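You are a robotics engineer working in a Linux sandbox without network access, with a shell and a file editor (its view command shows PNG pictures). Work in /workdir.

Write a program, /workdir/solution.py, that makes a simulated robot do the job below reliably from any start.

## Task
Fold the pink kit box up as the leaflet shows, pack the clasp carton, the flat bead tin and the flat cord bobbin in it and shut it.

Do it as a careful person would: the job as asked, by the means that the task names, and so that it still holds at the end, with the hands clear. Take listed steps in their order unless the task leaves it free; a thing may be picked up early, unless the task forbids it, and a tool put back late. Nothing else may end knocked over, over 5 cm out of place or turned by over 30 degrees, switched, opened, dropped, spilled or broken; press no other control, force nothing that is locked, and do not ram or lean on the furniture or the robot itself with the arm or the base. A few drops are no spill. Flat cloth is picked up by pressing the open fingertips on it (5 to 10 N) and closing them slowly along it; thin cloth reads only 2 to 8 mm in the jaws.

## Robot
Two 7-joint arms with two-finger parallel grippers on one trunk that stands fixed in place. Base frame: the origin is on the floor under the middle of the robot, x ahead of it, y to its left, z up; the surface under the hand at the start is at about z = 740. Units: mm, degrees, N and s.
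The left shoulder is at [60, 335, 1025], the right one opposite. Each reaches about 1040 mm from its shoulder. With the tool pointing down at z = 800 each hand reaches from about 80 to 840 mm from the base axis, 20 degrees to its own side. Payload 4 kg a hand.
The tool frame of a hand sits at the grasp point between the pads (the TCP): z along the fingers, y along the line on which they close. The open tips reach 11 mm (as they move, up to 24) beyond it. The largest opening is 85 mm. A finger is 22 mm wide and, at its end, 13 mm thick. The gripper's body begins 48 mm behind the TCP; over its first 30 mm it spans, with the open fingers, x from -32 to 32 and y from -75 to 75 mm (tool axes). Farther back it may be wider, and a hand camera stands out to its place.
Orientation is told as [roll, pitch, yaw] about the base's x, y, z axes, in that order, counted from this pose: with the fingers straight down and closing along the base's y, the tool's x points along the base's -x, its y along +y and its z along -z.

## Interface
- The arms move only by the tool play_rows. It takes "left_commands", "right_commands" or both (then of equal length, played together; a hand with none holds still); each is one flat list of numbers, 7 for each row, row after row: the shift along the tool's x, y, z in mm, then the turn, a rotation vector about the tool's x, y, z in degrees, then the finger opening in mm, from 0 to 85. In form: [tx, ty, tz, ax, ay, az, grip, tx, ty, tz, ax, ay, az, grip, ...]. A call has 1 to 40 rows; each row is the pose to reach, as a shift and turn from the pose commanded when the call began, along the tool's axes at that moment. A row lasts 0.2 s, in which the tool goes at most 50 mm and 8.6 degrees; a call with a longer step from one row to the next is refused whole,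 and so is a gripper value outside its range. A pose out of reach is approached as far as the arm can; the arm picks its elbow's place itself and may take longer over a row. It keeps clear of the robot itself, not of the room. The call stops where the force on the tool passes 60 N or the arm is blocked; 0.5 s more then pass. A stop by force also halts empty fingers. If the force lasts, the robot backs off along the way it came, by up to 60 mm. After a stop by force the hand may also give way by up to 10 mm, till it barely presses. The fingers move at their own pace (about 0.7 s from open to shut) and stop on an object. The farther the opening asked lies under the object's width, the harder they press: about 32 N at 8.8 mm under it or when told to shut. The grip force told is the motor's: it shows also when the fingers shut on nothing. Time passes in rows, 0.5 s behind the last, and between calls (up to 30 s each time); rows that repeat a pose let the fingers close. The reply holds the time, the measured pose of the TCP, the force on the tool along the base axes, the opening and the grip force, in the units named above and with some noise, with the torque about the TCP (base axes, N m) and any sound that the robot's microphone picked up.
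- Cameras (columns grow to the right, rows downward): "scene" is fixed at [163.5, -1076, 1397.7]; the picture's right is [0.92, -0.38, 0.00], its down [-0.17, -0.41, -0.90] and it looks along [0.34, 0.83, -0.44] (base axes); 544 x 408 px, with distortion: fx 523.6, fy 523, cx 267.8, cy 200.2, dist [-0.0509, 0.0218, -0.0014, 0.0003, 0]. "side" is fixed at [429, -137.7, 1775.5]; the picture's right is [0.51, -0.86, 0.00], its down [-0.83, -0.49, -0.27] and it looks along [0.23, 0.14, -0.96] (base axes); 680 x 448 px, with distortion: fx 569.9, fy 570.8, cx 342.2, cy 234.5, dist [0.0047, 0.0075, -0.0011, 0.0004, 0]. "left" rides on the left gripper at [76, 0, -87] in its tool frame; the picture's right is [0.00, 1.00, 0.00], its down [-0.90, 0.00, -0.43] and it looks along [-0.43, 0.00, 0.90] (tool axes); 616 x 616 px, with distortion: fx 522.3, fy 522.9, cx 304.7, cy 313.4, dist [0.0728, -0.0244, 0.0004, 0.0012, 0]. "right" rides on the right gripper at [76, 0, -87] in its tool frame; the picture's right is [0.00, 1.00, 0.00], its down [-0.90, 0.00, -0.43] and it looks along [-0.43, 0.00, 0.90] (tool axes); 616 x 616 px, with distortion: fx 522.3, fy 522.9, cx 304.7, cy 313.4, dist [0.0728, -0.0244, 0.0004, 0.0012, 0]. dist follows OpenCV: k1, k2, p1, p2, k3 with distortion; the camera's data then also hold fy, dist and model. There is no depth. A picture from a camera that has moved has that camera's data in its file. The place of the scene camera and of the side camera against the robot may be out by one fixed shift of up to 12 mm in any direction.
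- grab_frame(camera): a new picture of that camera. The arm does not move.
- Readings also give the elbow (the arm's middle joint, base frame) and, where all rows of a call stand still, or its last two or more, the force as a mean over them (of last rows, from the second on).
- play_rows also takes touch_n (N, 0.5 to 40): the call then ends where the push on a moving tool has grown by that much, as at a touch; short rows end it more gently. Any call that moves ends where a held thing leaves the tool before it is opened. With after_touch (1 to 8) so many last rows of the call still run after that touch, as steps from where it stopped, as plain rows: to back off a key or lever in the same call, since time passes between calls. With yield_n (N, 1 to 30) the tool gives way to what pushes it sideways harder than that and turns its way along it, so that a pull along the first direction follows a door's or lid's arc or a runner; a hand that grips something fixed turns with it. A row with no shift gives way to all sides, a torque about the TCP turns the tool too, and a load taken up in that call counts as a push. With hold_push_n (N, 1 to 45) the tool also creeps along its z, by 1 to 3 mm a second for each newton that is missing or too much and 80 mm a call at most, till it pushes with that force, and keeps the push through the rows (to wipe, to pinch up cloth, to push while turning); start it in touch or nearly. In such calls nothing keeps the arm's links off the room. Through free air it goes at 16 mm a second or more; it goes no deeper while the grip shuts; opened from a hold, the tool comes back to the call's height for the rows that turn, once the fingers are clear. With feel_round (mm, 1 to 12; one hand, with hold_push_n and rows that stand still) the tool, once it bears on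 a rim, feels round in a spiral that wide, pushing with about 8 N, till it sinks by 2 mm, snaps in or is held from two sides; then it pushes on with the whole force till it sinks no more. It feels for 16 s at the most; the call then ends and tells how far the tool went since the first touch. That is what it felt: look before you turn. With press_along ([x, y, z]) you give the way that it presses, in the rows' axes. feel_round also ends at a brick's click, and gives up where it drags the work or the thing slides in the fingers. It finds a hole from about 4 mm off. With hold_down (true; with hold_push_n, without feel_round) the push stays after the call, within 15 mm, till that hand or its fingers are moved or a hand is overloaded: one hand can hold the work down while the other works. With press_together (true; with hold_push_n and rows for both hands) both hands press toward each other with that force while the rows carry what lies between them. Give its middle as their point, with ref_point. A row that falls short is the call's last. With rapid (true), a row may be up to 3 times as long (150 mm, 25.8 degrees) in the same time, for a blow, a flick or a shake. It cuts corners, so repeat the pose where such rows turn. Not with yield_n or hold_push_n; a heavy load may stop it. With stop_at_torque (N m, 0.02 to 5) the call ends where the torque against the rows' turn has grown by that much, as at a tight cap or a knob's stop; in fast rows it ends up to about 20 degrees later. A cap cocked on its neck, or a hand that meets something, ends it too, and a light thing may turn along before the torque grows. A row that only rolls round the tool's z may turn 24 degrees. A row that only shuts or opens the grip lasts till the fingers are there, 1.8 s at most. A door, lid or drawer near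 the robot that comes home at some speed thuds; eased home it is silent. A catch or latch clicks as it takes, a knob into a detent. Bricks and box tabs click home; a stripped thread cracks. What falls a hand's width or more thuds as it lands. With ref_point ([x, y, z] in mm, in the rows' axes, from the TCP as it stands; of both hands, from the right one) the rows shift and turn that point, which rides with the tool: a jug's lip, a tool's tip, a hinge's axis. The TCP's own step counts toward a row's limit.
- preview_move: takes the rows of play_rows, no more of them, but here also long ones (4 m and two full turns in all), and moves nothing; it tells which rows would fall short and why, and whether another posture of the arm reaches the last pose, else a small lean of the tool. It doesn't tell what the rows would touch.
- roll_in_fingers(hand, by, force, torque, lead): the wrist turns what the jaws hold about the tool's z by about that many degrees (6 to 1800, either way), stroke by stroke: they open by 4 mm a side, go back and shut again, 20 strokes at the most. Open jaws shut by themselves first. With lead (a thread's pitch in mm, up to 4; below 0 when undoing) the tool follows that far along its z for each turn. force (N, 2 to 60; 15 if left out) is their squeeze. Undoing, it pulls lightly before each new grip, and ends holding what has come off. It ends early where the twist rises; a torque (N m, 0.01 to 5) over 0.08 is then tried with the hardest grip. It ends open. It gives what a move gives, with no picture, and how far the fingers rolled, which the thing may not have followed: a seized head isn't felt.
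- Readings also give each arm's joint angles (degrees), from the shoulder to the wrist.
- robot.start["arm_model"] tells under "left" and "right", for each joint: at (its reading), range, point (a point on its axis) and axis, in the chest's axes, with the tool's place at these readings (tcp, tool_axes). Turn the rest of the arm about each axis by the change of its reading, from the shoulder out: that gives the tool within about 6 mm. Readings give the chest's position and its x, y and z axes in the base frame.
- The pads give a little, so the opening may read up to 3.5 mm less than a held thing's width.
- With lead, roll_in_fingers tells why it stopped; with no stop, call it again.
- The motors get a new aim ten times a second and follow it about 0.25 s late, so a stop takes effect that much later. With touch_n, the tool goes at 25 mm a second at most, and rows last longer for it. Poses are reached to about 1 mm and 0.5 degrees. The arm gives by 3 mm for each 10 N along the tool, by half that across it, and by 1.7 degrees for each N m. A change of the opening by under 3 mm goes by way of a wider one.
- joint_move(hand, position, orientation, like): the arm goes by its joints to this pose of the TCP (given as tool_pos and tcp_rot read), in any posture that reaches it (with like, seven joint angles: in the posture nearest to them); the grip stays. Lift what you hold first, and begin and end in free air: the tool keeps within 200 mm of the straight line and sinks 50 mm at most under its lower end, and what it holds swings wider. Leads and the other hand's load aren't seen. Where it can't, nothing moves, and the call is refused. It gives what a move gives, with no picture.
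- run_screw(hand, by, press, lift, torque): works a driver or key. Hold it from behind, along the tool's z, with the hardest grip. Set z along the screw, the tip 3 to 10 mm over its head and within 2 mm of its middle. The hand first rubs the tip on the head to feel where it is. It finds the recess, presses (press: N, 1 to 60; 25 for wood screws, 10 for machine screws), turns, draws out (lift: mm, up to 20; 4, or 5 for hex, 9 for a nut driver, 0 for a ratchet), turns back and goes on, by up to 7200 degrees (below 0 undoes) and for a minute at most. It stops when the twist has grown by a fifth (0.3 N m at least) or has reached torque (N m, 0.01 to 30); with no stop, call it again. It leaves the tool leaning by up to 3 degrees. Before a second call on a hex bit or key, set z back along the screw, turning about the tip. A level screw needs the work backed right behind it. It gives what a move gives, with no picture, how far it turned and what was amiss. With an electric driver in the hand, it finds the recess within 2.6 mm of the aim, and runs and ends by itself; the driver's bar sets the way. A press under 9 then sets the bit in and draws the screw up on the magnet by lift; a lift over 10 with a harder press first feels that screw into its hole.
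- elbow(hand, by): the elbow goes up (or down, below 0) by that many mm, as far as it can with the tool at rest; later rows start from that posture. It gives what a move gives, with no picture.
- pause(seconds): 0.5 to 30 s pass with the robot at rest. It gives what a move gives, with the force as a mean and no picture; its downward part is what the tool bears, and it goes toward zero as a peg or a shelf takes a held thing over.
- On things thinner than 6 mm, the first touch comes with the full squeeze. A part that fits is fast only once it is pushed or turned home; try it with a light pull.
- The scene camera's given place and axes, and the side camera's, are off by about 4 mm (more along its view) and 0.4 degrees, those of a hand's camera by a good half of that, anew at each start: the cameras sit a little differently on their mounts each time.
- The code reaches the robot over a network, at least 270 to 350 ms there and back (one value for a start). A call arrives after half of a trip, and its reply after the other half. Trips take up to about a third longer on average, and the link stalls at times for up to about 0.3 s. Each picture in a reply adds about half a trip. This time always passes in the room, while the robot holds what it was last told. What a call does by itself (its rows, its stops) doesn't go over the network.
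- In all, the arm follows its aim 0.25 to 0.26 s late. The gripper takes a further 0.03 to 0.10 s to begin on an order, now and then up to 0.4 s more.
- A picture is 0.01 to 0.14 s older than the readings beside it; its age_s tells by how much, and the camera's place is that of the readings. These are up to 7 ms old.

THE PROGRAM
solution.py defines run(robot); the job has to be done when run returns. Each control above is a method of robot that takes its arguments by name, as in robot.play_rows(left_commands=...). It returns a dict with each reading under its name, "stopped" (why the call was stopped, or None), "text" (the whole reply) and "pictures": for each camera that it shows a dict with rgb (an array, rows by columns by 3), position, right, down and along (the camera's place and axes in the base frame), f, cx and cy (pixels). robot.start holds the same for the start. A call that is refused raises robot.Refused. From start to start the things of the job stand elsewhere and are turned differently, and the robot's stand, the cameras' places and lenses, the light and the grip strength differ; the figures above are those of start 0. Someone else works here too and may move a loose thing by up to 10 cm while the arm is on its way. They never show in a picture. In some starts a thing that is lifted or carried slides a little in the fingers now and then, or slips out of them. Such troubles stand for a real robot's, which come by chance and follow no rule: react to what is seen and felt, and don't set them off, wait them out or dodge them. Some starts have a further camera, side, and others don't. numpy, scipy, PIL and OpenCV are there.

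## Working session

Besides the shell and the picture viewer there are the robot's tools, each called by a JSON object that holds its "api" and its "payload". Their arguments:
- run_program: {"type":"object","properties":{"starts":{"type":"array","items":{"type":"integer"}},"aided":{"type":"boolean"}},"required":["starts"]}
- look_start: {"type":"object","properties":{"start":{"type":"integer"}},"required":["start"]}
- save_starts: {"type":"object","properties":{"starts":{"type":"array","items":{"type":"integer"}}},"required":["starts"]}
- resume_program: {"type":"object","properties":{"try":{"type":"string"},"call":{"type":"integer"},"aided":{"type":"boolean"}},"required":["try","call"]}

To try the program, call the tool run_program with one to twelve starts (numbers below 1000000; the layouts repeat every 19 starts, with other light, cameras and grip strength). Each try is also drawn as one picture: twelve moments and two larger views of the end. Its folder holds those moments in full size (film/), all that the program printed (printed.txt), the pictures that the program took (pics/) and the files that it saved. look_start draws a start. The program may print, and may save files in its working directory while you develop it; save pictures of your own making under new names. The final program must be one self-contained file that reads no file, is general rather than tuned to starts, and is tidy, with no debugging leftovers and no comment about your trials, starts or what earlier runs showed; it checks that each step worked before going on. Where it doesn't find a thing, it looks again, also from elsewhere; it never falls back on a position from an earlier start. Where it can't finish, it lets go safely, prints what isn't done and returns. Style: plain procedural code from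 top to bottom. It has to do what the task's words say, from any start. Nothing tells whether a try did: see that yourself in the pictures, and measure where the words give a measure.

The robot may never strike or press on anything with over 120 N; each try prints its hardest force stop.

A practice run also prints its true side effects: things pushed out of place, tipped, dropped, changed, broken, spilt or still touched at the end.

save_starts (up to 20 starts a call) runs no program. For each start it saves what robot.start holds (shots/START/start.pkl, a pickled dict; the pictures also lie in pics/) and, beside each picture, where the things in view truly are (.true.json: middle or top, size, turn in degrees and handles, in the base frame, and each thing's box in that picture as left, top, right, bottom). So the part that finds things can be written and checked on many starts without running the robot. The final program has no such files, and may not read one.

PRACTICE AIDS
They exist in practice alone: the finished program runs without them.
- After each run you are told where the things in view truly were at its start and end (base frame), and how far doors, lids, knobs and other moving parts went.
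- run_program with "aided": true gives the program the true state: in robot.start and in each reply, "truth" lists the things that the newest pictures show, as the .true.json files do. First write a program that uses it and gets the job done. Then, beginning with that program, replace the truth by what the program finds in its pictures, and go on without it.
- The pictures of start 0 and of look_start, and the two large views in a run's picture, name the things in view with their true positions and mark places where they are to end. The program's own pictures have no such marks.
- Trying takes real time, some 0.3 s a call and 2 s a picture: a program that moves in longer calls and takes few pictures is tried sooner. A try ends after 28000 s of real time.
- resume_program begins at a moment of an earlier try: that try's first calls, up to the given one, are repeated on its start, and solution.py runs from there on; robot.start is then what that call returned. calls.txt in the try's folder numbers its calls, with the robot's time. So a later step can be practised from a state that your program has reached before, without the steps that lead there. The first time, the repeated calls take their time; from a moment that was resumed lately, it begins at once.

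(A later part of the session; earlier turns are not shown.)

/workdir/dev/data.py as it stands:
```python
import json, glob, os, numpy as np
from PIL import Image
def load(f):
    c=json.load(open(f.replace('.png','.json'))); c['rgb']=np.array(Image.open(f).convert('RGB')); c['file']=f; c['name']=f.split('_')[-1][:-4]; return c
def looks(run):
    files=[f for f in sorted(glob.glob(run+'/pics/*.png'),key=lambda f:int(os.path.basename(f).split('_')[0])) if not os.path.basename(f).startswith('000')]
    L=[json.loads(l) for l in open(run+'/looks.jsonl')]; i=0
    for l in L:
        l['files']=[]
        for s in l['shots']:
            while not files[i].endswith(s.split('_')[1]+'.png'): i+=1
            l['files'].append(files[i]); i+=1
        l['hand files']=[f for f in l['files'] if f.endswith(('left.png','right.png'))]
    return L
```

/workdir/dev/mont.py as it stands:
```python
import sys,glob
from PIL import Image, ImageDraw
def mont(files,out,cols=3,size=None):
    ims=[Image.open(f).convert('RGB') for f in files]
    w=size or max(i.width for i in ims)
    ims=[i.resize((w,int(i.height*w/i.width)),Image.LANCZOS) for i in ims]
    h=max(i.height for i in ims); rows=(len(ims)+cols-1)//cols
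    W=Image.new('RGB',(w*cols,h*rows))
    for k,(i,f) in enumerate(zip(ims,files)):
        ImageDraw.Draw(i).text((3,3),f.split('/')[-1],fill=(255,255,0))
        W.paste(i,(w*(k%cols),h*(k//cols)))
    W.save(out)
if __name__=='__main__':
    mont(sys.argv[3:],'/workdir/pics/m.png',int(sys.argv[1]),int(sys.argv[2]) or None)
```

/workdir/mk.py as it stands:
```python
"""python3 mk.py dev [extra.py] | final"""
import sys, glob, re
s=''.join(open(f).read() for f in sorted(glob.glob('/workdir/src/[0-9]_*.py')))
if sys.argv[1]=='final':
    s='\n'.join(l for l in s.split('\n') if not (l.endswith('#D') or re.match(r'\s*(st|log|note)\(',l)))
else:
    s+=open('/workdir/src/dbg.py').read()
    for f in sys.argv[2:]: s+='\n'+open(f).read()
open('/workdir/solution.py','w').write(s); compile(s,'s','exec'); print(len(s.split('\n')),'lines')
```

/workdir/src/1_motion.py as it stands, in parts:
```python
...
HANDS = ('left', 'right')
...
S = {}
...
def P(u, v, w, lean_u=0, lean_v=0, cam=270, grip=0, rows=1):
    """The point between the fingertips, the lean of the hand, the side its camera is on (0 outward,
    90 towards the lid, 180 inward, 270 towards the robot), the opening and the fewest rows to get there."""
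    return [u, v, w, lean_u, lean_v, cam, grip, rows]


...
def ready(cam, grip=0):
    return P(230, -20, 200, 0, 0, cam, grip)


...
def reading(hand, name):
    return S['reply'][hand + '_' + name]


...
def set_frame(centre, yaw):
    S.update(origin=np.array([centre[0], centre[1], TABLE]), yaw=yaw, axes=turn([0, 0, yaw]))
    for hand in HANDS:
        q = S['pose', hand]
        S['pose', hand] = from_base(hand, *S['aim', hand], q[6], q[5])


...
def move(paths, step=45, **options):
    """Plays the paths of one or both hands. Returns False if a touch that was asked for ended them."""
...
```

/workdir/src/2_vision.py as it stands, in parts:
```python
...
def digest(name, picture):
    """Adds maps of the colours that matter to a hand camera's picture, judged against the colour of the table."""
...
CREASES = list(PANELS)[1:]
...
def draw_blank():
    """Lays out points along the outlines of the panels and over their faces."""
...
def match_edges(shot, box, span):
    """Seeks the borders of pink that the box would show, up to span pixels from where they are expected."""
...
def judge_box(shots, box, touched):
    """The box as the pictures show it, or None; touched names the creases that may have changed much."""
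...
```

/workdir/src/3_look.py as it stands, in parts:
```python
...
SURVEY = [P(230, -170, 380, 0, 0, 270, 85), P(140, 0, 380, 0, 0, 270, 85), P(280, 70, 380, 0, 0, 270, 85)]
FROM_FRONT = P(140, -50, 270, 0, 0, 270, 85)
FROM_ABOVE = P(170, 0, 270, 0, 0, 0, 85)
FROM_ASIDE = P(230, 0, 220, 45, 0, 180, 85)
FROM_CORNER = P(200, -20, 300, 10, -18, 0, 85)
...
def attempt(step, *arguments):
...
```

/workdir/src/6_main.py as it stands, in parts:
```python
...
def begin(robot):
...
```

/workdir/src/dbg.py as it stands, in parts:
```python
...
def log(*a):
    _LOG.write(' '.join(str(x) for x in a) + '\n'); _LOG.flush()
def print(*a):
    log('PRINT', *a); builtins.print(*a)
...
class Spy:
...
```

```bash
cd /workdir; echo == 18; grep -E "^(LOOK|PRINT|frame|blank)" runs/045_start18/log.txt | cut -c1-150 ; awk '/^LOOK lw /{f=1} f' runs/045_start18/log.txt | grep -v "hold" | head -34 | cut -c1-200; echo == 15;  awk '/^LOOK lw /{f=1} f' runs/045_start15/log.txt | grep -v "hold" | head -34 | cut -c1-200
```

```text
== 18
LOOK blank #9 t9 n723 s0.78 [464. -50. -88.] err [-0.3  1.6  0.2] 
frame 300.0 777.0 [457.  20. 740.]
LOOK blank #41 t87 n297 s0.75 [464. -50. -88.] err [-0.8  1.5  0.2] 
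blank [68.5  6.2  2.2]
LOOK blank #52 t109 n288 s0.76 [463.  17. -91.] err [ 0.3  1.5 -0.1] 
blank [ 1.5  6.3 -1.1]
LOOK calib #58 t122 n1067 s0.87 [463.  17. -91.] err [-0.5 -0.2  0.1] 
LOOK front #80 t184 n820 s0.80 [465.  18. -92.] err [-0.6 -0.   0.2] f=84/84 lfe=-1/-13 rfe=-0/-13 MISMATCH
LOOK back #108 t260 n838 s0.86 [464.  18. -91.] err [-0.3 -0.3 -0.2] b=40/40 
LOOK back #125 t310 n883 s0.84 [464.  18. -91.] err [-0.5 -0.6 -0.4] b=85/85 
LOOK lfe/lbe #149 t376 n887 s0.83 [463.  19. -92.] err [-0.4 -0.8  0.2] lfe=90/91 lbe=90/91 
LOOK rfe/rbe #172 t440 n918 s0.82 [463.  19. -92.] err [-0.6 -0.8  0.2] rfe=89/90 rbe=91/91 
LOOK row #196 t503 n867 s0.82 [463.  19. -92.] err [-0.5 -0.7  0.2] row=45/45 
LOOK low #219 t564 n823 s0.82 [463.  19. -92.] err [-0.5 -0.7  0.2] low=46/46 
LOOK lwt/rwt #239 t626 n557 s0.83 [465.  18. -92.] err [-1.  -0.8  0.4] lwt=62/90 rwt=62/86 
LOOK  #262 t682 n685 s0.74 [465.  19. -92.] err [-1.2 -1.1  0.4] 
LOOK  #282 t729 n703 s0.74 [464.  17. -92.] err [-0.4 -0.9  0.4] 
LOOK  #302 t779 n686 s0.75 [465.  17. -92.] err [-1.4 -0.9  0.3] 
LOOK tuck #322 t835 n729 s0.73 [465.  17. -92.] err [-1.3 -0.9  0.4] t=51/51 
LOOK rw #344 t893 n743 s0.73 [464.  17. -92.] err [-0.8 -1.   0.3] rw=91/90 
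LOOK lw #366 t951 n769 s0.73 [464.  17. -92.] err [-0.6 -0.8  0.2] lw=91/91 
LOOK lid #393 t1003 n643 s0.56 [467.  18. -92.] err [ 0.  -0.8 -0.3] lid=57/57 t=50/-2 lw=98/91 rw=99/90 MISMATCH
LOOK lid #420 t1057 n551 s0.75 [467.  18. -92.] err [-0.4 -0.6 -0. ] lid=57/57 lw=100/91 rw=97/90 MISMATCH
LOOK lid #447 t1109 n550 s0.76 [467.  18. -92.] err [-0.5 -0.7 -0. ] lid=57/57 lw=100/91 rw=97/90 MISMATCH
LOOK lid #473 t1162 n551 s0.75 [467.  18. -92.] err [-0.3 -0.5  0.1] lid=57/57 lw=100/91 rw=97/90 MISMATCH
PRINT Stopped, because the lid would not stay folded. Not done: shutting the box.
LOOK lw #366 t951 n769 s0.73 [464.  17. -92.] err [-0.6 -0.8  0.2] lw=91/91 
  rim #372 t963 | r [97.9 -2.2 67.7] F[ 1 -1 24] g75.2 | llw=91 rlw=90 tf=51 box [-1  1  1] -0 t0
  tuck down #374 t969 | l [  0.1  57.9 175.3] F[-1 -1  4] g57.9 | r [98.1 -2.2 67.5] F[ 1 -1 24] g75.0 | lid=3 tf=90 box [-1  1  1] -0 t0
  lid 22 #375 t972 | l [ -0.1   6.9 148.8] F[ 1 -1  3] g57.9 | r [98.  -2.2 67.5] F[ 1 -2 24] g75.0 | bw=91 lid=26 box [-1  1  1] -0 t0
  lid 42 #376 t974 | l [ -0.3 -14.8 117.5] F[ 0 -1  3] g58.5 | r [98.  -2.1 67.3] F[ 0 -2 23] g74.4 | lid=46 tf=92 box [-1  1  1] -0 t0
  lid 54 #377 t976 | l [ -0.9 -20.7 102.1] F[ 1 -4  4] g58.8 | r [98.  -2.  67.3] F[ 0 -1 24] g74.4 | lid=56 tf=96 box [-1  1  1] -0 t0
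  lid 63 #378 t977 | l [ -1.6 -23.7  95. ] F[ 1 -6 16] g61.7 | r [98.  -2.1 67.3] F[ 0 -1 24] g74.4 | fw=87 tf=98 box [-1  2  1] -0 t0
  guide #379 t979 | l [ -1.6 -29.6  82.2] F[-1 -4  7] g59.9 | r [98.1 -2.1 67.2] F[ 1 -1 24] g74.4 | fw=84 lid=77 tf=69 box [-1  2  1] -0 t0
    !! left tool
  lid shut #382 t984 | l [ -1.4 -37.3  73.2] F[ 1  2 15] g59.9 | r [97.7 -1.9 67.5] F[ 1 -1 25] g75.3 | lid=86 tf=22 box [-2  4  1] -0 t0
  lid free #383 t987 | l [ -0.3 -42.7 105.1] F[0 0 1] g58.0 | lid=63 tf=45 box [-2  4  1] -0 t0
  press #384 t991 | l [ -0.8 -36.7  66.2] F[ 1 -2 12] | lid=96 tf=-34 box [-2  4  1] -0 t0
  lid free #385 t994 | l [ -0.3 -36.9 129.7] F[1 0 0] | bw=88 lid=64 tf=-2 box [-2  4  1] -0 t0
    !! left tool
LOOK lid #393 t1003 n643 s0.56 [467.  18. -92.] err [ 0.  -0.8 -0.3] lid=57/57 t=50/-2 lw=98/91 rw=99/90 MISMATCH
  rim #399 t1016 | r [98.7 -1.5 67.9] F[ 1 -1 22] g74.7 | lid=57 box [0 0 1] 0 t0
  tuck down #401 t1022 | l [  0.7  58.4 172.2] F[0 1 0] g57.6 | r [98.6 -1.5 67.8] F[ 0 -1 21] g74.7 |  box [0 0 1] 0 t0
  lid 22 #402 t1025 | l [  0.9   6.6 146.1] F[ 0  0 -1] g57.6 | r [98.6 -1.5 67.8] F[ 0 -1 21] g74.7 |  box [0 0 1] 0 t0
  lid 42 #403 t1028 | l [ -0.5 -12.  114.4] F[1 0 1] g57.6 | r [98.6 -1.6 67.8] F[ 1 -1 22] g74.7 | lid=71 box [0 0 1] 0 t0
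  lid 54 #404 t1030 | l [ -0.9 -19.8  98. ] F[1 1 1] g57.6 | r [98.6 -1.6 67.8] F[ 1 -1 22] g74.7 | lid=83 box [0 0 1] 0 t0
  lid 63 #405 t1031 | l [  0.4 -22.9  85.9] F[0 1 1] g57.6 | r [98.6 -1.6 67.8] F[ 1 -2 21] g74.7 | lid=91 tf=-0 box [0 0 1] 0 t0
  guide #406 t1033 | l [  1.3 -28.6  78.9] F[1 1 2] g57.6 | r [98.6 -1.5 67.8] F[ 0 -1 21] g74.7 | tf=2 box [0 0 1] 0 t0
  lid shut #407 t1036 | l [  0.6 -36.5  71.8] F[ 0  3 15] g59.3 | r [98.7 -1.6 67.7] F[-1 -1 22] g74.7 |  box [0 0 1] 0 t0
    !! left tool
  lid free #410 t1042 | l [ -0.1 -41.2 104.8] F[0 0 1] g57.7 | lid=74 box [0 0 1] 0 t0
  press #411 t1045 | l [ -0.2 -35.2  67.9] F[ 1 -3 13] | lid=92 tf=-36 box [0 0 1] 0 t0
  lid free #412 t1048 | l [ -0.1 -38.2 130.1] F[0 1 0] | bw=90 lid=60 tf=-4 box [0 0 1] 0 t0
    !! left tool
LOOK lid #420 t1057 n551 s0.75 [467.  18. -92.] err [-0.4 -0.6 -0. ] lid=57/57 lw=100/91 rw=97/90 MISMATCH
  rim #426 t1070 | r [96.5 -1.  69.1] F[-1 -1 23] g74.8 | lid=57 box [0 0 2] 0 t0
  tuck down #428 t1076 | l [ -0.1  57.6 173.3] F[-1  0  0] g58.2 | r [96.7 -1.  69.1] F[-1 -2 23] g74.8 |  box [0 0 2] 0 t0
  lid 22 #429 t1078 | l [  0.1   6.9 147.6] F[ 0  0 -1] g58.2 | r [96.7 -0.9 69. ] F[-1  0 22] g74.8 |  box [0 0 2] 0 t0
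  lid 42 #430 t1080 | l [  1.3 -12.9 115.9] F[1 0 0] g58.2 | r [96.7 -0.9 69. ] F[ 0 -1 24] g74.8 | lid=67 box [0 0 2] 0 t0
  lid 54 #431 t1082 | l [  1.5 -19.9  99. ] F[0 0 2] g58.2 | r [96.7 -0.9 69. ] F[-1 -1 23] g74.8 | lid=79 box [0 0 1] 0 t0
== 15
LOOK lw #396 t1035 n760 s0.74 [474.  24. -91.] err [-0.6 -0.2 -0.1] lw=91/91 
  rim #402 t1047 | r [98.6 -0.  67.3] F[ 1 -1 23] g73.6 | lid=-0 llw=91 rlw=91 tf=51 box [0 1 1] 0 t0
  tuck down #404 t1053 | l [  0.6  58.3 174.1] F[ 2 -1  3] g58.0 | r [98.6  0.1 67.3] F[ 0 -1 24] g73.8 | lid=4 tf=93 box [0 1 1] 0 t0
  lid 22 #405 t1055 | l [  0.6   6.2 148.4] F[0 0 3] g58.0 | r [98.6  0.1 67.3] F[ 0  0 24] g73.8 | bw=91 lid=26 box [0 1 1] 0 t0
  lid 42 #406 t1057 | l [  0.5 -14.3 116.4] F[ 0 -3  2] g58.5 | r [98.7  0.1 67.3] F[ 1 -1 24] g73.8 | lid=46 tf=96 box [0 1 1] 0 t0
  lid 54 #407 t1059 | l [  0.6 -19.1  99.8] F[ 2 -4  2] g58.5 | r [98.6  0.1 67.3] F[ 0 -1 23] g73.8 | lid=57 tf=101 box [0 1 1] 0 t0
  lid 63 #408 t1061 | l [  0.3 -23.1  87.2] F[-1 -3  1] g57.9 | r [98.7  0.2 67.3] F[ 0  0 23] g73.8 | lid=64 box [0 1 1] 0 t0
  guide #409 t1062 | l [  1.2 -27.4  80.3] F[0 0 4] g58.5 | r [98.8  0.2 67.3] F[ 0 -1 24] g73.8 | lid=73 tf=100 box [0 1 1] 0 t0
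  lid shut #410 t1066 | l [  0.6 -38.   68.2] F[0 3 8] g58.5 | r [98.8  0.1 67.2] F[ 0 -2 23] g73.8 | lid=91 tf=88 box [0 1 1] 0 t0
  lid free #411 t1068 | l [  1.6 -40.5 104.9] F[0 0 0] g57.9 |  box [0 1 1] 0 t0
  press #412 t1072 | l [  1.4 -36.   68. ] F[ 2 -3 12] |  box [0 1 1] 0 t0
  lid free #413 t1075 | l [  1.8 -35.4 131.4] F[0 1 0] |  box [0 1 1] 0 t0
    !! left tool
LOOK lid #421 t1083 n667 s0.73 [474.  24. -91.] err [ 0.2 -0.3 -0. ] lid=122/91 t=44/88 MISMATCH
PRINT Done: the box is folded, packed and shut.
END #421 t1083 x=474 y=24 y=-91 f=84 b=91 lid=91 t=88 lfe=89 lbe=89 low=90 lwt=84 liw=96 lw=91 rfe=90 rbe=90 row=90 rwt=86 riw=93 rw=91
```

```bash
cd /workdir; grep -B4 -A8 -m1 "out of reach" runs/045_start2/log.txt | grep -v hold| cut -c1-220; grep -c "lift1" runs/045_start*/log.txt; head -c 600 runs/045_start2/calls.txt; cat dev/kin.py; python3 -c "
import pickle
s=pickle.load(open('shots/2/start.pkl','rb'))
m=s['arm_model']['left']; print(m if not isinstance(m,dict) else {k:v for k,v in m.items()})"
```

```text
LOOK lfe/lbe #153 t385 n901 s0.82 [404.  23. -93.] err [ 0.8 -0.7 -0.3] lfe=91/91 lbe=90/91 
    !! right hand out of reach, approached as far as the arm can: row 9 (row 9: joint 4, 7 at its end (1 is at the shoulder); short by 19.0 mm and 1.0 degrees)
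PRINT Backing out: a pose was out of reach
  BLOCKED #159 t403 | l [171.9  -1.2   4.6] F[-2 -1 30] g82.7 | r [ 217.7 -106.7   87.1] F[0 0 0] g45.0 |  box [-1 -1  2] 0 t0
LOOK rfe/rbe #167 t419 n896 s0.83 [403.  24. -93.] err [ 1.  -0.4 -0. ] rfe=-13/-13 rbe=-11/-10 
  ear 1 #172 t439 | r [110.8 -52.5  16.3] F[ 2 -2 -1] g45.1 | fw=90 rfe=66 box [0 0 2] 0 t0
  ear 3 #173 t444 | r [ 67.  -46.8  38.7] F[1 0 1] g26.9 | fw=86 rfe=136 box [0 0 2] 0 t0
  ear 4 #174 t448 | r [ 63.4 -53.3  39.2] F[1 0 0] g13.9 | rfe=159 box [0 0 2] 0 t0
  ear done #175 t451 | r [190.2 -61.1  60.3] F[ 0 -1  0] g45.0 | rfe=89 box [0 0 2] 0 t0
runs/045_start0/log.txt:6
runs/045_start15/log.txt:5
runs/045_start18/log.txt:5
runs/045_start2/log.txt:6
runs/045_start9/log.txt:2
1 2.5 s play_rows
2 2.8 s grab_frame
3 3.5 s grab_frame
4 6.2 s play_rows
5 6.5 s grab_frame
6 7.2 s grab_frame
7 9.5 s play_rows
8 9.8 s grab_frame
9 10.4 s grab_frame
10 37.6 s play_rows
11 39.7 s play_rows
12 40.0 s grab_frame
13 41.9 s play_rows
14 43.6 s play_rows
15 45.7 s play_rows
16 47.7 s play_rows
17 49.5 s play_rows
18 51.5 s play_rows
19 52.9 s play_rows
20 53.2 s grab_frame
21 56.0 s play_rows
22 58.1 s play_rows
23 58.4 s grab_frame
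24 60.3 s play_rows
25 62.0 s play_rows
26 64.1 s play_rows
27 65.9 s play_rows
28 67.5 s play_rows
29 69.5 s play_rows
30 71.0 s play_rows
31 71.3 import numpy as np, pickle
from scipy.spatial.transform import Rotation as Rot
from scipy.optimize import least_squares
ST=pickle.load(open('/workdir/shots/13/start.pkl','rb')); AM=ST['arm_model']; CH=np.array(ST['chest position'])
R0=np.diag([-1.,1,-1])
def rpy(r): return Rot.from_euler('xyz', r, degrees=True).as_matrix() @ R0
def rod(a,t):
    K=np.array([[0,-a[2],a[1]],[a[2],0,-a[0]],[-a[1],a[0],0]]); return np.eye(3)+np.sin(t)*K+(1-np.cos(t))*K@K
def fk(h,q):
    m=AM[h]; R=np.eye(3); t=np.zeros(3); pts=[]; axs=[]
    for i in range(7):
        p=np.array(m['point'][i]); a=np.array(m['axis'][i]); a=a/np.linalg.norm(a)
        pts.append(R@p+t+CH); axs.append(R@a)
        Ri=rod(a,np.radians(q[i]-m['at'][i])); t=t+R@(p-Ri@p); R=R@Ri
    return R@np.array(m['tcp'])+t+CH, R@np.array(m['tool_axes']).T, np.array(pts), np.array(axs)
def ik(h,p,R,q0,iters=60,null=0.0):
    q=np.array(q0,float); lo,hi=np.array(AM[h]['range']).T
    for k in range(iters):
        pp,RR,pts,axs=fk(h,q)
        e=np.r_[p-pp,200*Rot.from_matrix(R@RR.T).as_rotvec()]
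        if np.linalg.norm(e)<0.2: break
        J=np.vstack([np.cross(axs,pp-pts).T,200*axs.T])
        for _ in range(3):
            dq=np.degrees(J.T@np.linalg.solve(J@J.T+100*np.eye(6),e))
            bad=((q>=hi-1e-6)&(dq>0))|((q<=lo+1e-6)&(dq<0))
            if not bad.any(): break
            J[:,bad]=0
        dq*=min(1,15/np.abs(dq).max()); q=np.clip(q+dq,lo,hi)
    return q,np.linalg.norm(e),pts
if __name__=='__main__':
    np.set_printoptions(precision=0,suppress=True,linewidth=200)
    for x in (420,500,580,680):
      for tilt in (30,45,60,75):
        out=[]
        for az in range(0,360,45): # direction in which the hand's body leans
            z=-np.array([np.sin(np.radians(tilt))*np.cos(np.radians(az)),np.sin(np.radians(tilt))*np.sin(np.radians(az)),np.cos(np.radians(tilt))])
            ax=np.cross([0,0,-1],z); R=rod(ax/np.linalg.norm(ax),np.radians(tilt))@rpy([0,0,150])
            q0=[-5,33,-42,82,22,73,0]
            q,e,pts=ik('left',np.array([x,0,790]),R,q0)
            out.append(f"{az}:{'X' if e>1 else ''}j6={q[5]:.0f},el={pts[3][2]:.0f}")
        print(x,tilt,*[o.ljust(21) for o in out])
{'at': [0.76, 33.22, -38.88, 73.65, 20.45, 79.99, 141.54], 'range': [[-175.0, 175.0], [-126.0, 126.0], [-175.0, 175.0], [2.0, 145.0], [-175.0, 175.0], [-117.0, 117.0], [-175.0, 175.0]], 'point': [[60.0, 330.0, -128.4], [60.1, 335.4, 0.0], [175.4, 340.2, 176.0], [287.3, 333.8, 354.2], [444.6, 201.2, 320.1], [526.1, 136.2, 301.7], [526.1, 136.0, 134.3]], 'axis': [[0.0, 0.0, -1.0], [0.0132, 0.9999, 0.0], [0.5479, -0.0072, 0.8365], [0.5353, 0.7715, -0.3439], [0.7711, -0.6126, -0.1738], [0.622, 0.783, 0.0001], [0.0001, 0.0001, -1.0]], 'slides': [False, False, False, False, False, False, False], 'tcp': [526.1, 136.1, -7.8], 'tool_axes': [[-1.0, 0.0001, -0.0001], [0.0001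, 1.0, 0.0001], [0.0001, 0.0001, -1.0]]}
```

```bash
cd /workdir; ls runs/045_start2/film | head -30; python3 dev/mont.py 3 620 $(ls runs/045_start2/film/*.png | sed -n '5p;6p;8p;11p;13p;14p')
```

```text
00_0s.png
01_50s.png
02_75s.png
03_103s.png
04_141s.png
05_188s.png
06_225s.png
07_291s.png
08_365s.png
09_454s.png
10_569s.png
11_693s.png
```

View /workdir/pics/m.png

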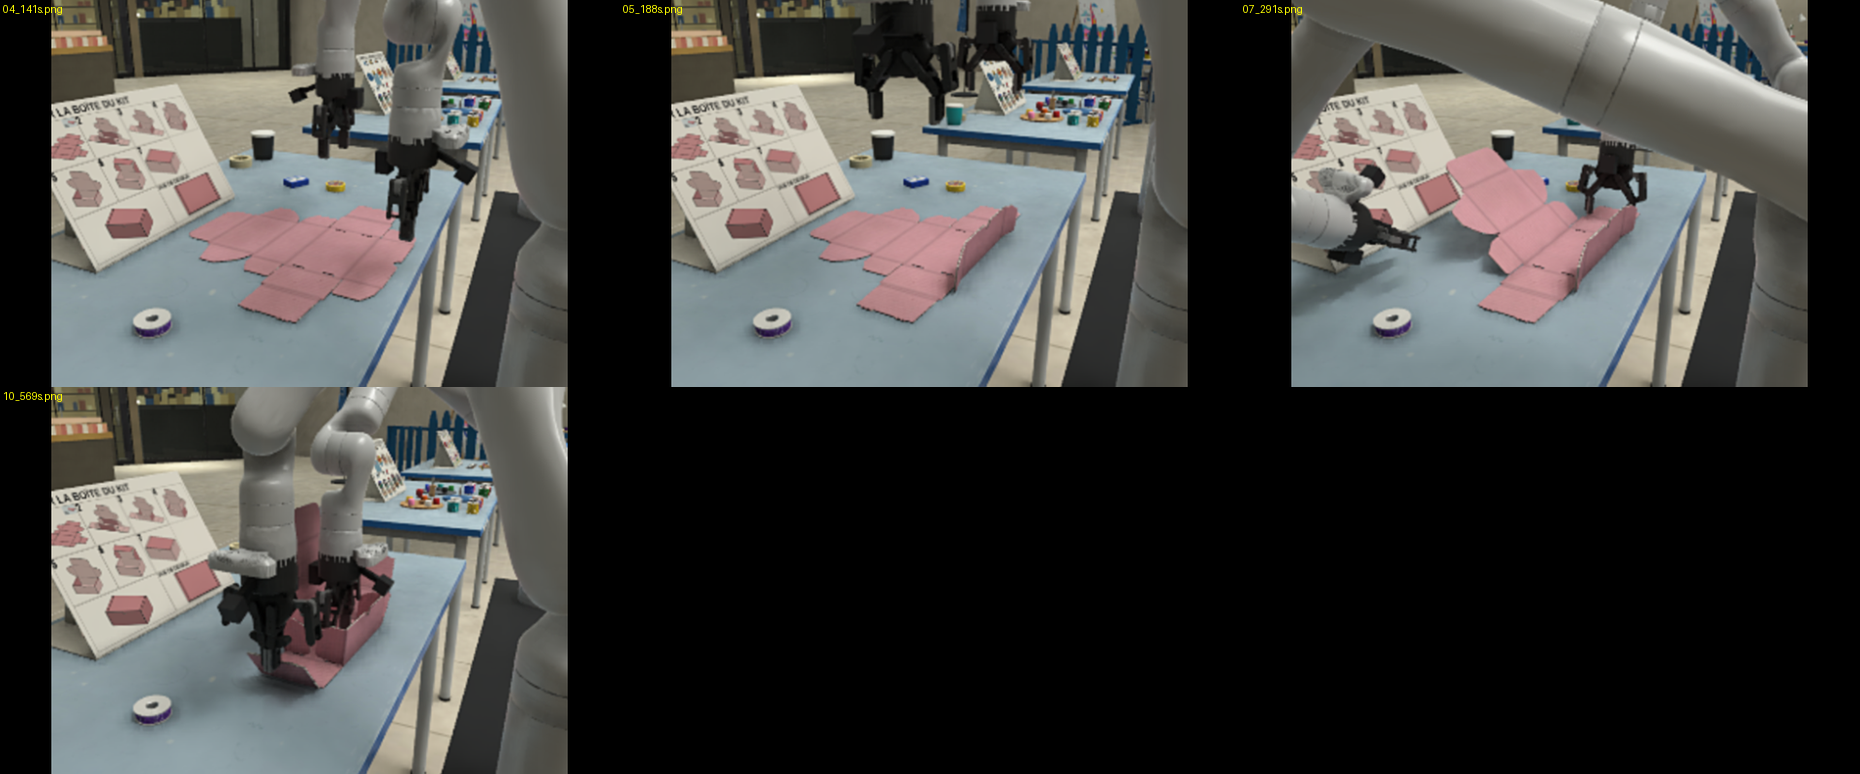

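```bash
cd /workdir; grep -h "press top" runs/045_start*/log.txt | cut -c1-170; cat >> src/dbg.py <<'E'
def joints(tag=''): log('   J', tag, *[f"{h[0]} {np.array(reading(h,'joint angles')).round().astype(int)}" for h in HANDS])
E
cat > dev/x1.py <<'E'
def run(robot):
    begin(Spy(robot)); joints('start')
    go = lambda q: move({h: [q, 1] for h in HANDS})
    for i, q in enumerate(SURVEY): go(q); joints('survey')
    set_frame([402, 23], -93)
    for k in range(2):
        for n, q in dict(front=FROM_FRONT, aside=FROM_ASIDE, above=FROM_ABOVE, corner=FROM_CORNER, ready=ready(270, 85), above2=FROM_ABOVE, corner2=FROM_CORNER, ready0=ready(0, 85), low=P(260, 0, 130, 75, 0, 180, 85), ready2=ready(270, 85)).items():
            attempt(go, q); joints(n)
        for h in HANDS:
            attempt(lambda: move({h: [P(200, -10, 96, 0, -12), P(17, 10, 96, 0, -12), 1]})); joints('pack' + h)
            attempt(lambda: move({h: [P(0, -45, 190), 1]})); joints('peek' + h)
            attempt(lambda: move({h: [P(0, -50, 155, 0, -10), 1]})); joints('floor' + h)
            attempt(lambda: move({h: [ready(270, 85)]}))
E
python3 mk.py dev dev/x1.py
```

```text
  press top #227 t625 | l [88.3 -3.9 71.4] F[ 2 -2 20] | r [87.9 -5.3 71.5] F[ 3 -4 19] | liw=91 lwt=89 riw=90 rwt=89 box [0 0 1] 0 t0
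  press top #263 t702 | l [89.3 -4.1 71.9] F[ 3 -2 18] | r [88.6 -6.8 71.7] F[ 4 -5 20] | lbe=91 lfe=91 liw=95 lwt=84 rbe=91 riw=93 rwt=86 box [-1  2  1] 1 t0
  press top #232 t613 | l [88.1 -4.1 71.3] F[ 4 -4 22] | r [88.3 -4.4 71.7] F[ 3 -2 18] | liw=90 lwt=90 rbe=91 riw=94 rwt=86 box [0 2 1] -0 t0
  press top #245 t646 | l [89.9 -5.8 67.5] F[ 4 -4 12] g9.6 | r [89.3 -5.7 67.2] F[ 5 -3 11] g9.7 |  box [0 2 2] 0 t0
1332 lines
```

{"api": "run_program", "payload": {"starts": [2]}}

```text
start 2: the program ran to its end; ended at 121 s after 39 calls; force stops 0; side effects: none; picture: runs/046_start2/film.png
truly, at the start (base frame, mm): pink kit box middle [406.0, 30.0, 741.0], turned -127.0 degrees; clasp carton middle [641.0, -303.0, 748.0], turned -119.0 degrees; pink kit box inside top [409.0, 28.0, 743.0], turned -127.0 degrees; flat bead tin middle [475.0, -295.0, 748.0], turned 73.0 degrees; flat cord bobbin middle [518.0, 296.0, 748.0], turned -6.0 degrees; pink kit box left wall top middle [507.0, 162.0, 741.0], turned to 0.0 degrees (shut 90.0, open 0.0); pink kit box left outer wall middle [484.0, 132.0, 741.0], turned to -0.0 degrees (shut 90.0, open 0.0); pink kit box left inner wall middle [530.0, 191.0, 741.0], turned to 0.0 degrees (shut 90.0, open 0.0); pink kit box right lid wing middle [480.0, -162.0, 741.0], turned to 0.0 degrees (shut 90.0, open 0.0); pink kit box left back ear middle [545.0, 68.0, 741.0], turned to 0.0 degrees (shut 90.0, open 0.0); pink kit box left front ear middle [406.0, 174.0, 741.0], turned to -0.0 degrees (shut 90.0, open 0.0); pink kit box right back ear middle [406.0, -113.0, 741.0], turned to 0.0 degrees (shut 90.0, open 0.0); pink kit box left lid wing middle [611.0, 9.0, 741.0], turned to 0.0 degrees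 (shut 90.0, open 0.0); pink kit box tuck flap middle [612.0, -127.0, 741.0], turned to -0.0 degrees (shut 90.0, open 0.0); pink kit box back wall middle [477.0, -24.0, 741.0], turned to -0.0 degrees (shut 90.0, open 0.0); pink kit box lid middle [546.0, -76.0, 741.0], turned to -0.0 degrees (shut 90.0, open 0.0)
truly, at the end (base frame, mm): pink kit box middle [406.0, 30.0, 741.0], turned -127.0 degrees; clasp carton middle [641.0, -303.0, 748.0], turned -119.0 degrees; pink kit box inside top [409.0, 28.0, 743.0], turned -127.0 degrees; flat bead tin middle [475.0, -295.0, 748.0], turned 73.0 degrees; flat cord bobbin middle [518.0, 296.0, 748.0], turned -6.0 degrees; pink kit box left front ear middle [406.0, 174.0, 741.0], turned to -0.0 degrees (shut 90.0, open 0.0); pink kit box right back ear middle [406.0, -113.0, 741.0], turned to 0.0 degrees (shut 90.0, open 0.0); pink kit box right inner wall middle [283.0, -131.0, 741.0], turned to 0.0 degrees (shut 90.0, open 0.0); pink kit box right lid wing middle [480.0, -162.0, 741.0], turned to 0.0 degrees (shut 90.0, open 0.0); pink kit box right wall top middle [306.0, -102.0, 741.0], turned to 0.0 degrees (shut 90.0, open 0.0); pink kit box right outer wall middle [329.0, -72.0, 741.0], turned to -0.0 degrees (shut 90.0, open 0.0); pink kit box left wall top middle [507.0, 162.0, 741.0], turned to 0.0 degrees (shut 90.0, open 0.0); pink kit box left inner wall middle [530.0, 191.0, 741.0], turned to 0.0 degrees (shut 90.0, open 0.0); pink kit box left outer wall middle [484.0, 132.0, 741.0], turned to -0.0 degrees (shut 90.0, open 0.0); pink kit box front wall middle [336.0, 84.0, 741.0], turned to 0.0 degrees (shut 90.0, open 0.0); pink kit box back wall middle [477.0, -24.0, 741.0], turned to -0.0 degrees (shut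 90.0, open 0.0)
truly, parts that move: pink kit box left wall top turns from 90 (shut) to 0 (open) degrees: 0 at the start, 0 to 0 on the way, 0 at the end; pink kit box left outer wall turns from 90 (shut) to 0 (open) degrees: -0 at the start, -0 to -0 on the way, -0 at the end; pink kit box left inner wall turns from 90 (shut) to 0 (open) degrees: 0 at the start, 0 to 0 on the way, 0 at the end; pink kit box right lid wing turns from 90 (shut) to 0 (open) degrees: 0 at the start, 0 to 0 on the way, 0 at the end; pink kit box left back ear turns from 90 (shut) to 0 (open) degrees: 0 at the start, 0 to 0 on the way, 0 at the end; pink kit box left front ear turns from 90 (shut) to 0 (open) degrees: -0 at the start, -0 to -0 on the way, -0 at the end; pink kit box right back ear turns from 90 (shut) to 0 (open) degrees: 0 at the start, 0 to 0 on the way, 0 at the end; pink kit box left lid wing turns from 90 (shut) to 0 (open) degrees: 0 at the start, 0 to 0 on the way, 0 at the end
```

```bash
cd /workdir; cat runs/046_start2/log.txt | cut -c1-200
```

```text
   J start l [  1  33 -39  74  20  80 142] r [-24  27 -53  90  22  74 148]
   J survey l [-24  -4 -40  93  -2  89 164] r [-44  -5 -58  93  -4  90 166]
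   J survey l [  1  28 -43  60  19  98 142] r [ -4  31 -54  60  25  99 138]
   J survey l [-13  33 -41  52  21 101 161] r [-16  36 -53  52  29 103 157]
   J front l [-14  11 -50 103   9  70 144] r [-10  17 -60 101  15  71 123]
   J aside l [-44  28 -30 110 -32  66 127] r [-55  26 -49 120 -33  52 118]
   J above l [  17   11   -5   99    1   70 -109] r [  13   13  -19   98    4   70 -126]
   J corner l [ 11  -8   0 117  -9  52 -94] r [   8   -9  -16  117   -4   51 -115]
   J ready l [  6  12  -8 113   2  56 168] r [  6  11 -18 114   4  55 151]
   J above2 l [  44   11   28  100   -6   70 -102] r [  39   11   13   99   -2   70 -119]
   J corner2 l [  44  -10   28  117   -2   51 -102] r [  40   -9   11  118    3   51 -122]
   J ready0 l [ 39  12  32 114  -8  56 -90] r [  35   10   16  114   -4   56 -110]
   J low l [-68  75 -54 103 -12  62 125] r [-77  88 -70 117  10  44 101]
   J ready2 l [-38  26 -70 111  28  62 139] r [-35  35 -84 113  38  68 113]
   J packleft l [ 15  36 -44 109  49  46  96] r [-35  35 -84 113  38  68 113]
   J peekleft l [  8  32 -56  97  29  67 110] r [-35  35 -84 113  38  68 113]
   J floorleft l [ 16  28 -51 108  38  54  97] r [-35  35 -84 113  38  68 113]
   J packright l [-36  23 -64 111  24  60 144] r [ 16  44 -54 102  56  58  82]
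   J peekright l [-36  23 -64 111  24  60 144] r [ 13  41 -64  90  38  74  94]
   J floorright l [-36  23 -64 111  24  60 144] r [ 19  38 -60 100  48  64  82]
   J front l [-26  17 -68 103  16  71 136] r [-18  27 -80 100  28  77 109]
   J aside l [-58  35 -52 110 -20  60 114] r [-69  44 -79 120  -3  43  86]
   J above l [   8   12  -16   98    4   70 -112] r [   5   14  -30   97    7   71 -129]
   J corner l [ -1  -8 -10 116 -12  53 -91] r [  -4   -9  -25  117   -7   51 -111]
   J ready l [ -3  12 -18 112   4  56 165] r [ -5  13 -32 113   8  56 146]
   J above2 l [  32   11   13   99   -3   70 -105] r [  32   11    4   99   -1   70 -120]
   J corner2 l [ 29  -9  16 117  -5  52 -98] r [  31   -9    4  118    1   50 -120]
   J ready0 l [ 27  11  17 113  -4  56 -94] r [  27   10    7  114   -2   56 -112]
   J low l [-70  78 -59 103  -6  61 119] r [-78  92 -75 117  18  46  93]
   J ready2 l [-40  30 -75 111  32  64 135] r [-34  39 -88 113  41  72 108]
   J packleft l [ 12  38 -49 110  52  48  92] r [-34  39 -88 113  41  72 108]
   J peekleft l [  7  34 -61  97  32  68 107] r [-34  39 -88 113  41  72 108]
   J floorleft l [ 13  30 -56 109  42  56  94] r [-34  39 -88 113  41  72 108]
   J packright l [-39  27 -71 112  29  62 139] r [ 14  46 -59 102  60  61  79]
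   J peekright l [-39  27 -71 111  29  62 139] r [ 12  44 -70  89  42  77  90]
   J floorright l [-39  27 -71 111  29  62 139] r [ 17  41 -65 100  51  68  79]
```

```bash
cd /workdir; ls runs/045_start0/pics/*.png | wc -l; cat > dev/v2.py <<'E'
import sys,time; sys.path.insert(0,'/workdir/dev')
from data import *
exec(''.join(open(f'/workdir/src/{n}.py').read() for n in ('1_motion','2_vision')))
np.set_printoptions(precision=1,suppress=True,linewidth=220)
draw_blank()
TN={'front':'front wall','back':'back wall','tuck':'tuck flap','left wing':'left lid wing','right wing':'right lid wing'}
ab=lambda n:''.join(w[0] for w in n.split()) if n!='lid' else 'lid'
def setup(l):
    S['fast']=set(l['fast'])
    for h in HANDS: S['lens',h]=np.array(l['lens'][h]); S['table colour',h]=l['colour'][h]
    return [digest(c['name'],c) for c in map(load,l['hand files'])]
def truebox(l):
    T=l['truth']; b=T['pink kit box']
    return {'x':b['centre'][0],'y':b['centre'][1],'yaw':b['yaw'],**{n:T.get('pink kit box '+TN.get(n,n),{'now':0})['now'] for n in CREASES}}
def err(b,t,touched=()):
    if not b: return 'NONE'
    return '%s n%d s%.2f '%(np.array([b['x']-t['x'],b['y']-t['y'],(b['yaw']-t['yaw']+180)%360-180]),len(S['score']),S['score'].mean())+' '.join(f"{ab(n)}={b[n]:.0f}/{t[n]:.0f}" for n in CREASES if (n in touched or abs(b[n]-t[n])>5) and 'top' not in n and 'inner' not in n and not ('ear' in n and t[n]<0))
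def overlay(shot,box,span=4):
    im=cv2.resize(shot['rgb'],None,fx=2,fy=2,interpolation=cv2.INTER_CUBIC); p,l,px,n,o=match_edges(shot,box,span)
    for a,b,c in zip(px,n,o):
        q=a-np.nan_to_num(c)*b; cv2.circle(im,tuple(np.rint(q*2+.5).astype(int).tolist()),2,(255,0,0) if np.isnan(c) else (0,255,0) if abs(c)<=1.5 else (255,255,0),-1)
    return im
E
cat > /tmp/t4.py <<'E'
exec(open('/workdir/dev/v2.py').read())
for run in ('runs/045_start0','runs/045_start18'):
    L=[l for l in looks(run) if l['tag']=='look' and l['touched'] not in (['blank'],['calib'],[])]
    for l in L[:13]:
        sh=setup(l)[-4:]; t=truebox(l)
        print('/'.join(map(ab,l['touched'])).ljust(8),*[err(judge_box(s,l['before'],l['touched']),t,l['touched']).ljust(62) for s in (sh[:2],sh[2:])],sep='|')
        if l['touched']==['tuck']: Image.fromarray(np.hstack([overlay(s,l['box']) for s in (sh[0],sh[2])])).resize((1600,800)).save('pics/m.png')
E
python3 /tmp/t4.py
```

```text
101
f       |[0.9 1.4 0.5] n404 s0.79 f=84/84                              |[0.8 1.3 0.6] n448 s0.89 f=84/84                              
b       |[ 0.7  0.7 -0. ] n412 s0.88 b=40/40                           |[0.8 0.9 0. ] n421 s0.88 b=40/40                              
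b       |[ 0.2  0.6 -0.1] n412 s0.83 b=84/84                           |[ 0.3  0.6 -0. ] n451 s0.87 b=84/84                           
lfe/lbe |[ 0.2  0.5 -0.3] n420 s0.87 lfe=93/92 lbe=91/90               |[ 0.2  0.7 -0.3] n477 s0.85 lfe=94/92 lbe=91/90               
rfe/rbe |[ 0.9  0.5 -0.3] n413 s0.87 rfe=91/90 rbe=91/90               |[ 0.8  0.6 -0.2] n499 s0.82 rfe=91/90 rbe=91/90               
row     |[ 0.8  1.3 -0.2] n397 s0.86 row=46/45                         |[ 0.6  1.2 -0.2] n481 s0.79 row=47/45                         
low     |[ 1.2  1.  -0.2] n379 s0.86 low=46/44                         |[ 0.8  1.2 -0.2] n445 s0.78 low=46/44                         
lwt/rwt |[ 0.8  0.8 -0.3] n250 s0.81 lfe=94/89                         |[ 0.9  0.8 -0.2] n384 s0.78                                   
t       |[ 0.9  0.4 -0.3] n342 s0.72 t=51/52                           |[ 0.8  0.8 -0.1] n410 s0.73 t=51/52                           
rw      |[ 0.8  0.1 -0.2] n355 s0.73 rw=93/92                          |[0.7 0.4 0. ] n405 s0.73 rw=92/92                             
lw      |[ 1.   0.5 -0.2] n360 s0.75 lw=92/90                          |[ 0.9  0.6 -0.1] n409 s0.74 lw=91/90                          
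lid     |[ 0.3  0.9 -0.1] n352 s0.76 lid=124/92 t=51/88                |[0.4 0.6 0.1] n326 s0.72 lid=118/92 t=50/88                   
f       |[-0.7 -0.2  0.2] n399 s0.73 f=84/84                           |[-0.4  0.2  0.2] n442 s0.85 f=84/84                           
b       |[-0.5 -0.5 -0.2] n416 s0.85 b=40/40                           |[-0.2 -0.3 -0.2] n423 s0.87 b=39/40                           
b       |[-0.6 -0.9 -0.4] n307 s0.87 b=93/85                           |[-0.4 -0.4 -0.3] n459 s0.86 b=85/85                           
lfe/lbe |[-0.5 -1.1  0.2] n417 s0.83 lfe=90/91 lbe=90/91               |[-0.3 -0.7  0.3] n474 s0.84 lfe=90/91 lbe=90/91               
rfe/rbe |[-0.6 -1.   0.2] n422 s0.82 rfe=89/90 rbe=91/91               |[-0.7 -0.6  0.2] n503 s0.82 rfe=89/90 rbe=90/91               
row     |[-0.5 -0.9  0.2] n397 s0.83 row=45/45                         |[-0.6 -0.4  0.2] n467 s0.81 row=45/45                         
low     |[-0.4 -0.9  0.2] n376 s0.83 low=46/46                         |[-0.6 -0.6  0.2] n449 s0.81 low=46/46                         
lwt/rwt |[-0.9 -1.   0.4] n272 s0.81                                   |[-1.1 -0.6  0.5] n392 s0.73 rbe=85/91                         
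t       |[-1.2 -1.1  0.4] n327 s0.71 t=51/51                           |[-1.2 -0.7  0.4] n408 s0.75 t=51/51                           
rw      |[-1.  -1.1  0.3] n347 s0.68 rw=97/90                          |[-0.8 -1.   0.4] n411 s0.74 rw=91/90                          
lw      |[-0.7 -1.   0.1] n358 s0.73 lw=91/91                          |[-0.5 -0.5  0.3] n412 s0.74 lw=91/91                          
lid     |[ 0.  -0.9 -0.3] n363 s0.44 lid=111/57 t=47/-2                |[ 0.  -0.7 -0.2] n307 s0.66 lid=57/57 t=43/-2                 
lid     |[-0.4 -0.6 -0.1] n262 s0.74 lid=58/57 lw=96/91                |[-0.4 -0.5  0. ] n281 s0.77 lid=57/57                         
```

View /workdir/pics/m.png

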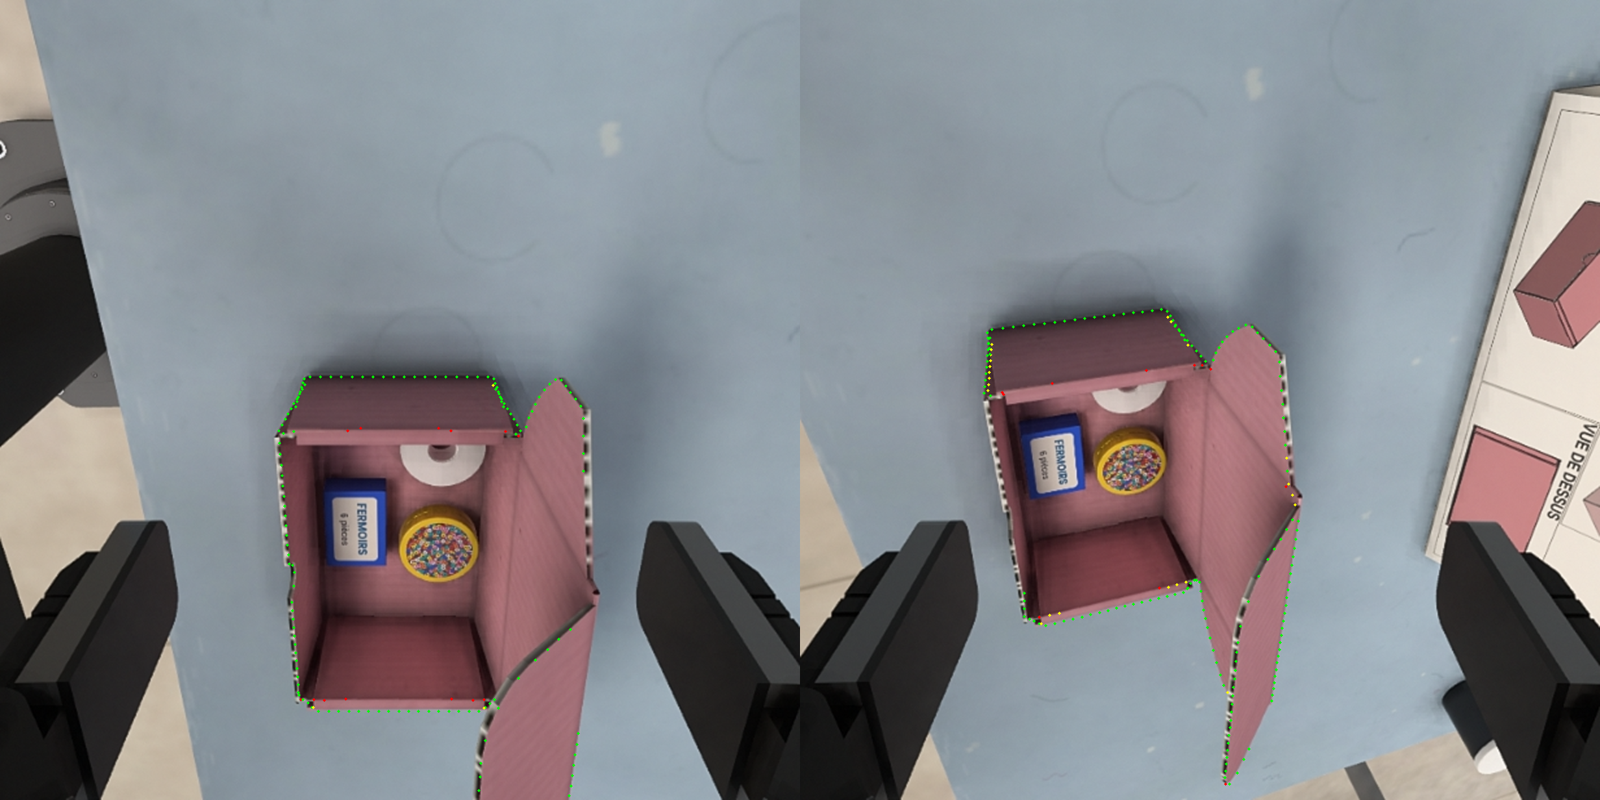

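```bash
cd /workdir; for k in 0 2 15 18; do echo == $k; grep -E "^ +(push|lift1)" runs/045_start$k/log.txt | cut -c1-110 | sed 's/#[0-9]* t[0-9]* //; s/box.*//' | paste - - ; done
```

```text
== 0
    push 5.9 | l [  42.2 -134.    -0.9] F[  0 -11   3] |  	  lift1 | l [  43.2 -119.    41.4] F[  3 -11   4] | fw=38 
    push 3.1 | l [107.  224.2   0.4] F[0 5 0] |  	  lift1 | l [104.8 173.1 113.1] F[-1  0  1] |  
    push 2.5 | l [105.9 224.8   0.4] F[0 5 0] |  	  lift1 | l [105.2 173.5 112.2] F[ 0 -1  0] | bw=2 
    push 5.4 | l [107.1 224.    0.7] F[-1  7  1] |  	  lift1 | l [106.8 174.8 112.9] F[1 5 3] | bw=38 lid=12 llw=7 tf=-2 
    push 3.8 | r [248.1  -0.8   0.1] F[8 0 3] |  	  lift1 | r [225.9  -0.6  50.2] F[10 -1  7] | riw=38 rwt=11 
    push 3.9 | l [246.4  -1.4  -0.1] F[ 5 -1  4] |  	  lift1 | l [225.9  -1.2  49.8] F[10 -2  8] | liw=36 lwt=10 
== 2
    push 6.2 | l [  42.6 -134.    -0.2] F[ -1 -12   5] |  	  lift1 | l [  44.8 -118.7   41.4] F[  2 -13   6] | fw=37 
    push 3.7 | l [107.5 224.3   0.2] F[-1  6  0] |  	  lift1 | l [106.3 173.3 112.2] F[ 1 -1  0] |  
    push 3.1 | l [107.3 224.2   0.2] F[0 4 0] |  	  lift1 | l [106.2 173.6 112.2] F[1 0 0] | bw=3 
    push 6.6 | l [108.6 223.4   0.9] F[-1  8  0] |  	  lift1 | l [108.  173.3 109.4] F[3 3 0] | bw=40 lid=9 llw=12 tf=-4 
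    push 3.7 | r [246.7  -0.3   0. ] F[8 1 3] |  	  lift1 | r [220.6  -0.8  47.8] F[ 3 -1  2] | riw=39 rwt=14 
    push 3.9 | l [247.1  -0.7   0. ] F[ 8 -2  3] |  	  lift1 | l [220.9  -0.7  48.1] F[3 1 2] | liw=39 lwt=14 
== 15
    push 6.7 | l [  43.1 -132.8   -0.7] F[  2 -12   4] |  	  lift1 | l [  44.6 -118.9   39.6] F[  2 -13   5] | fw=36 
    push 3.4 | l [106.3 224.1   0.2] F[-1  6  1] |  	  lift1 | l [105.3 173.9 112.2] F[0 0 0] |  
    push 4.3 | l [106.9 223.7   0.1] F[0 7 0] |  	  lift1 | l [106.7 176.5 112.9] F[2 6 3] | bw=37 lid=13 llw=7 
    push 5.5 | r [246.5   0.1  -0.1] F[10  0  2] |  	  lift1 | r [222.1  -0.3  46.9] F[3 1 2] | riw=38 rwt=13 
    push 6.5 | l [247.3  -0.9   0.2] F[11 -1  1] |  	  lift1 | l [221.7   0.1  46.5] F[3 0 2] | liw=40 lwt=13 
== 18
    push 6.1 | l [  42.7 -132.    -0.1] F[  1 -13   3] |  	  lift1 | l [  44.6 -118.1   40.2] F[  3 -12   4] | fw=36 
    push 3.9 | l [105.7 224.4   0.1] F[-1  6  1] |  	  lift1 | l [104.3 173.1 112.2] F[ 0 -1  0] |  
    push 4.2 | l [106.9 223.1   0.1] F[0 7 0] |  	  lift1 | l [106.6 175.6 114. ] F[0 5 3] | bw=37 lid=13 llw=6 
    push 5.2 | r [246.3  -0.6  -0. ] F[ 9 -2  7] |  	  lift1 | r [225.5  -0.3  49. ] F[ 9 -2 10] | riw=38 rwt=9 
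    push 3.2 | l [247.6  -0.4   0. ] F[7 0 5] |  	  lift1 | l [226.2  -0.5  49.8] F[ 7 -2  8] | liw=36 lwt=12 
```

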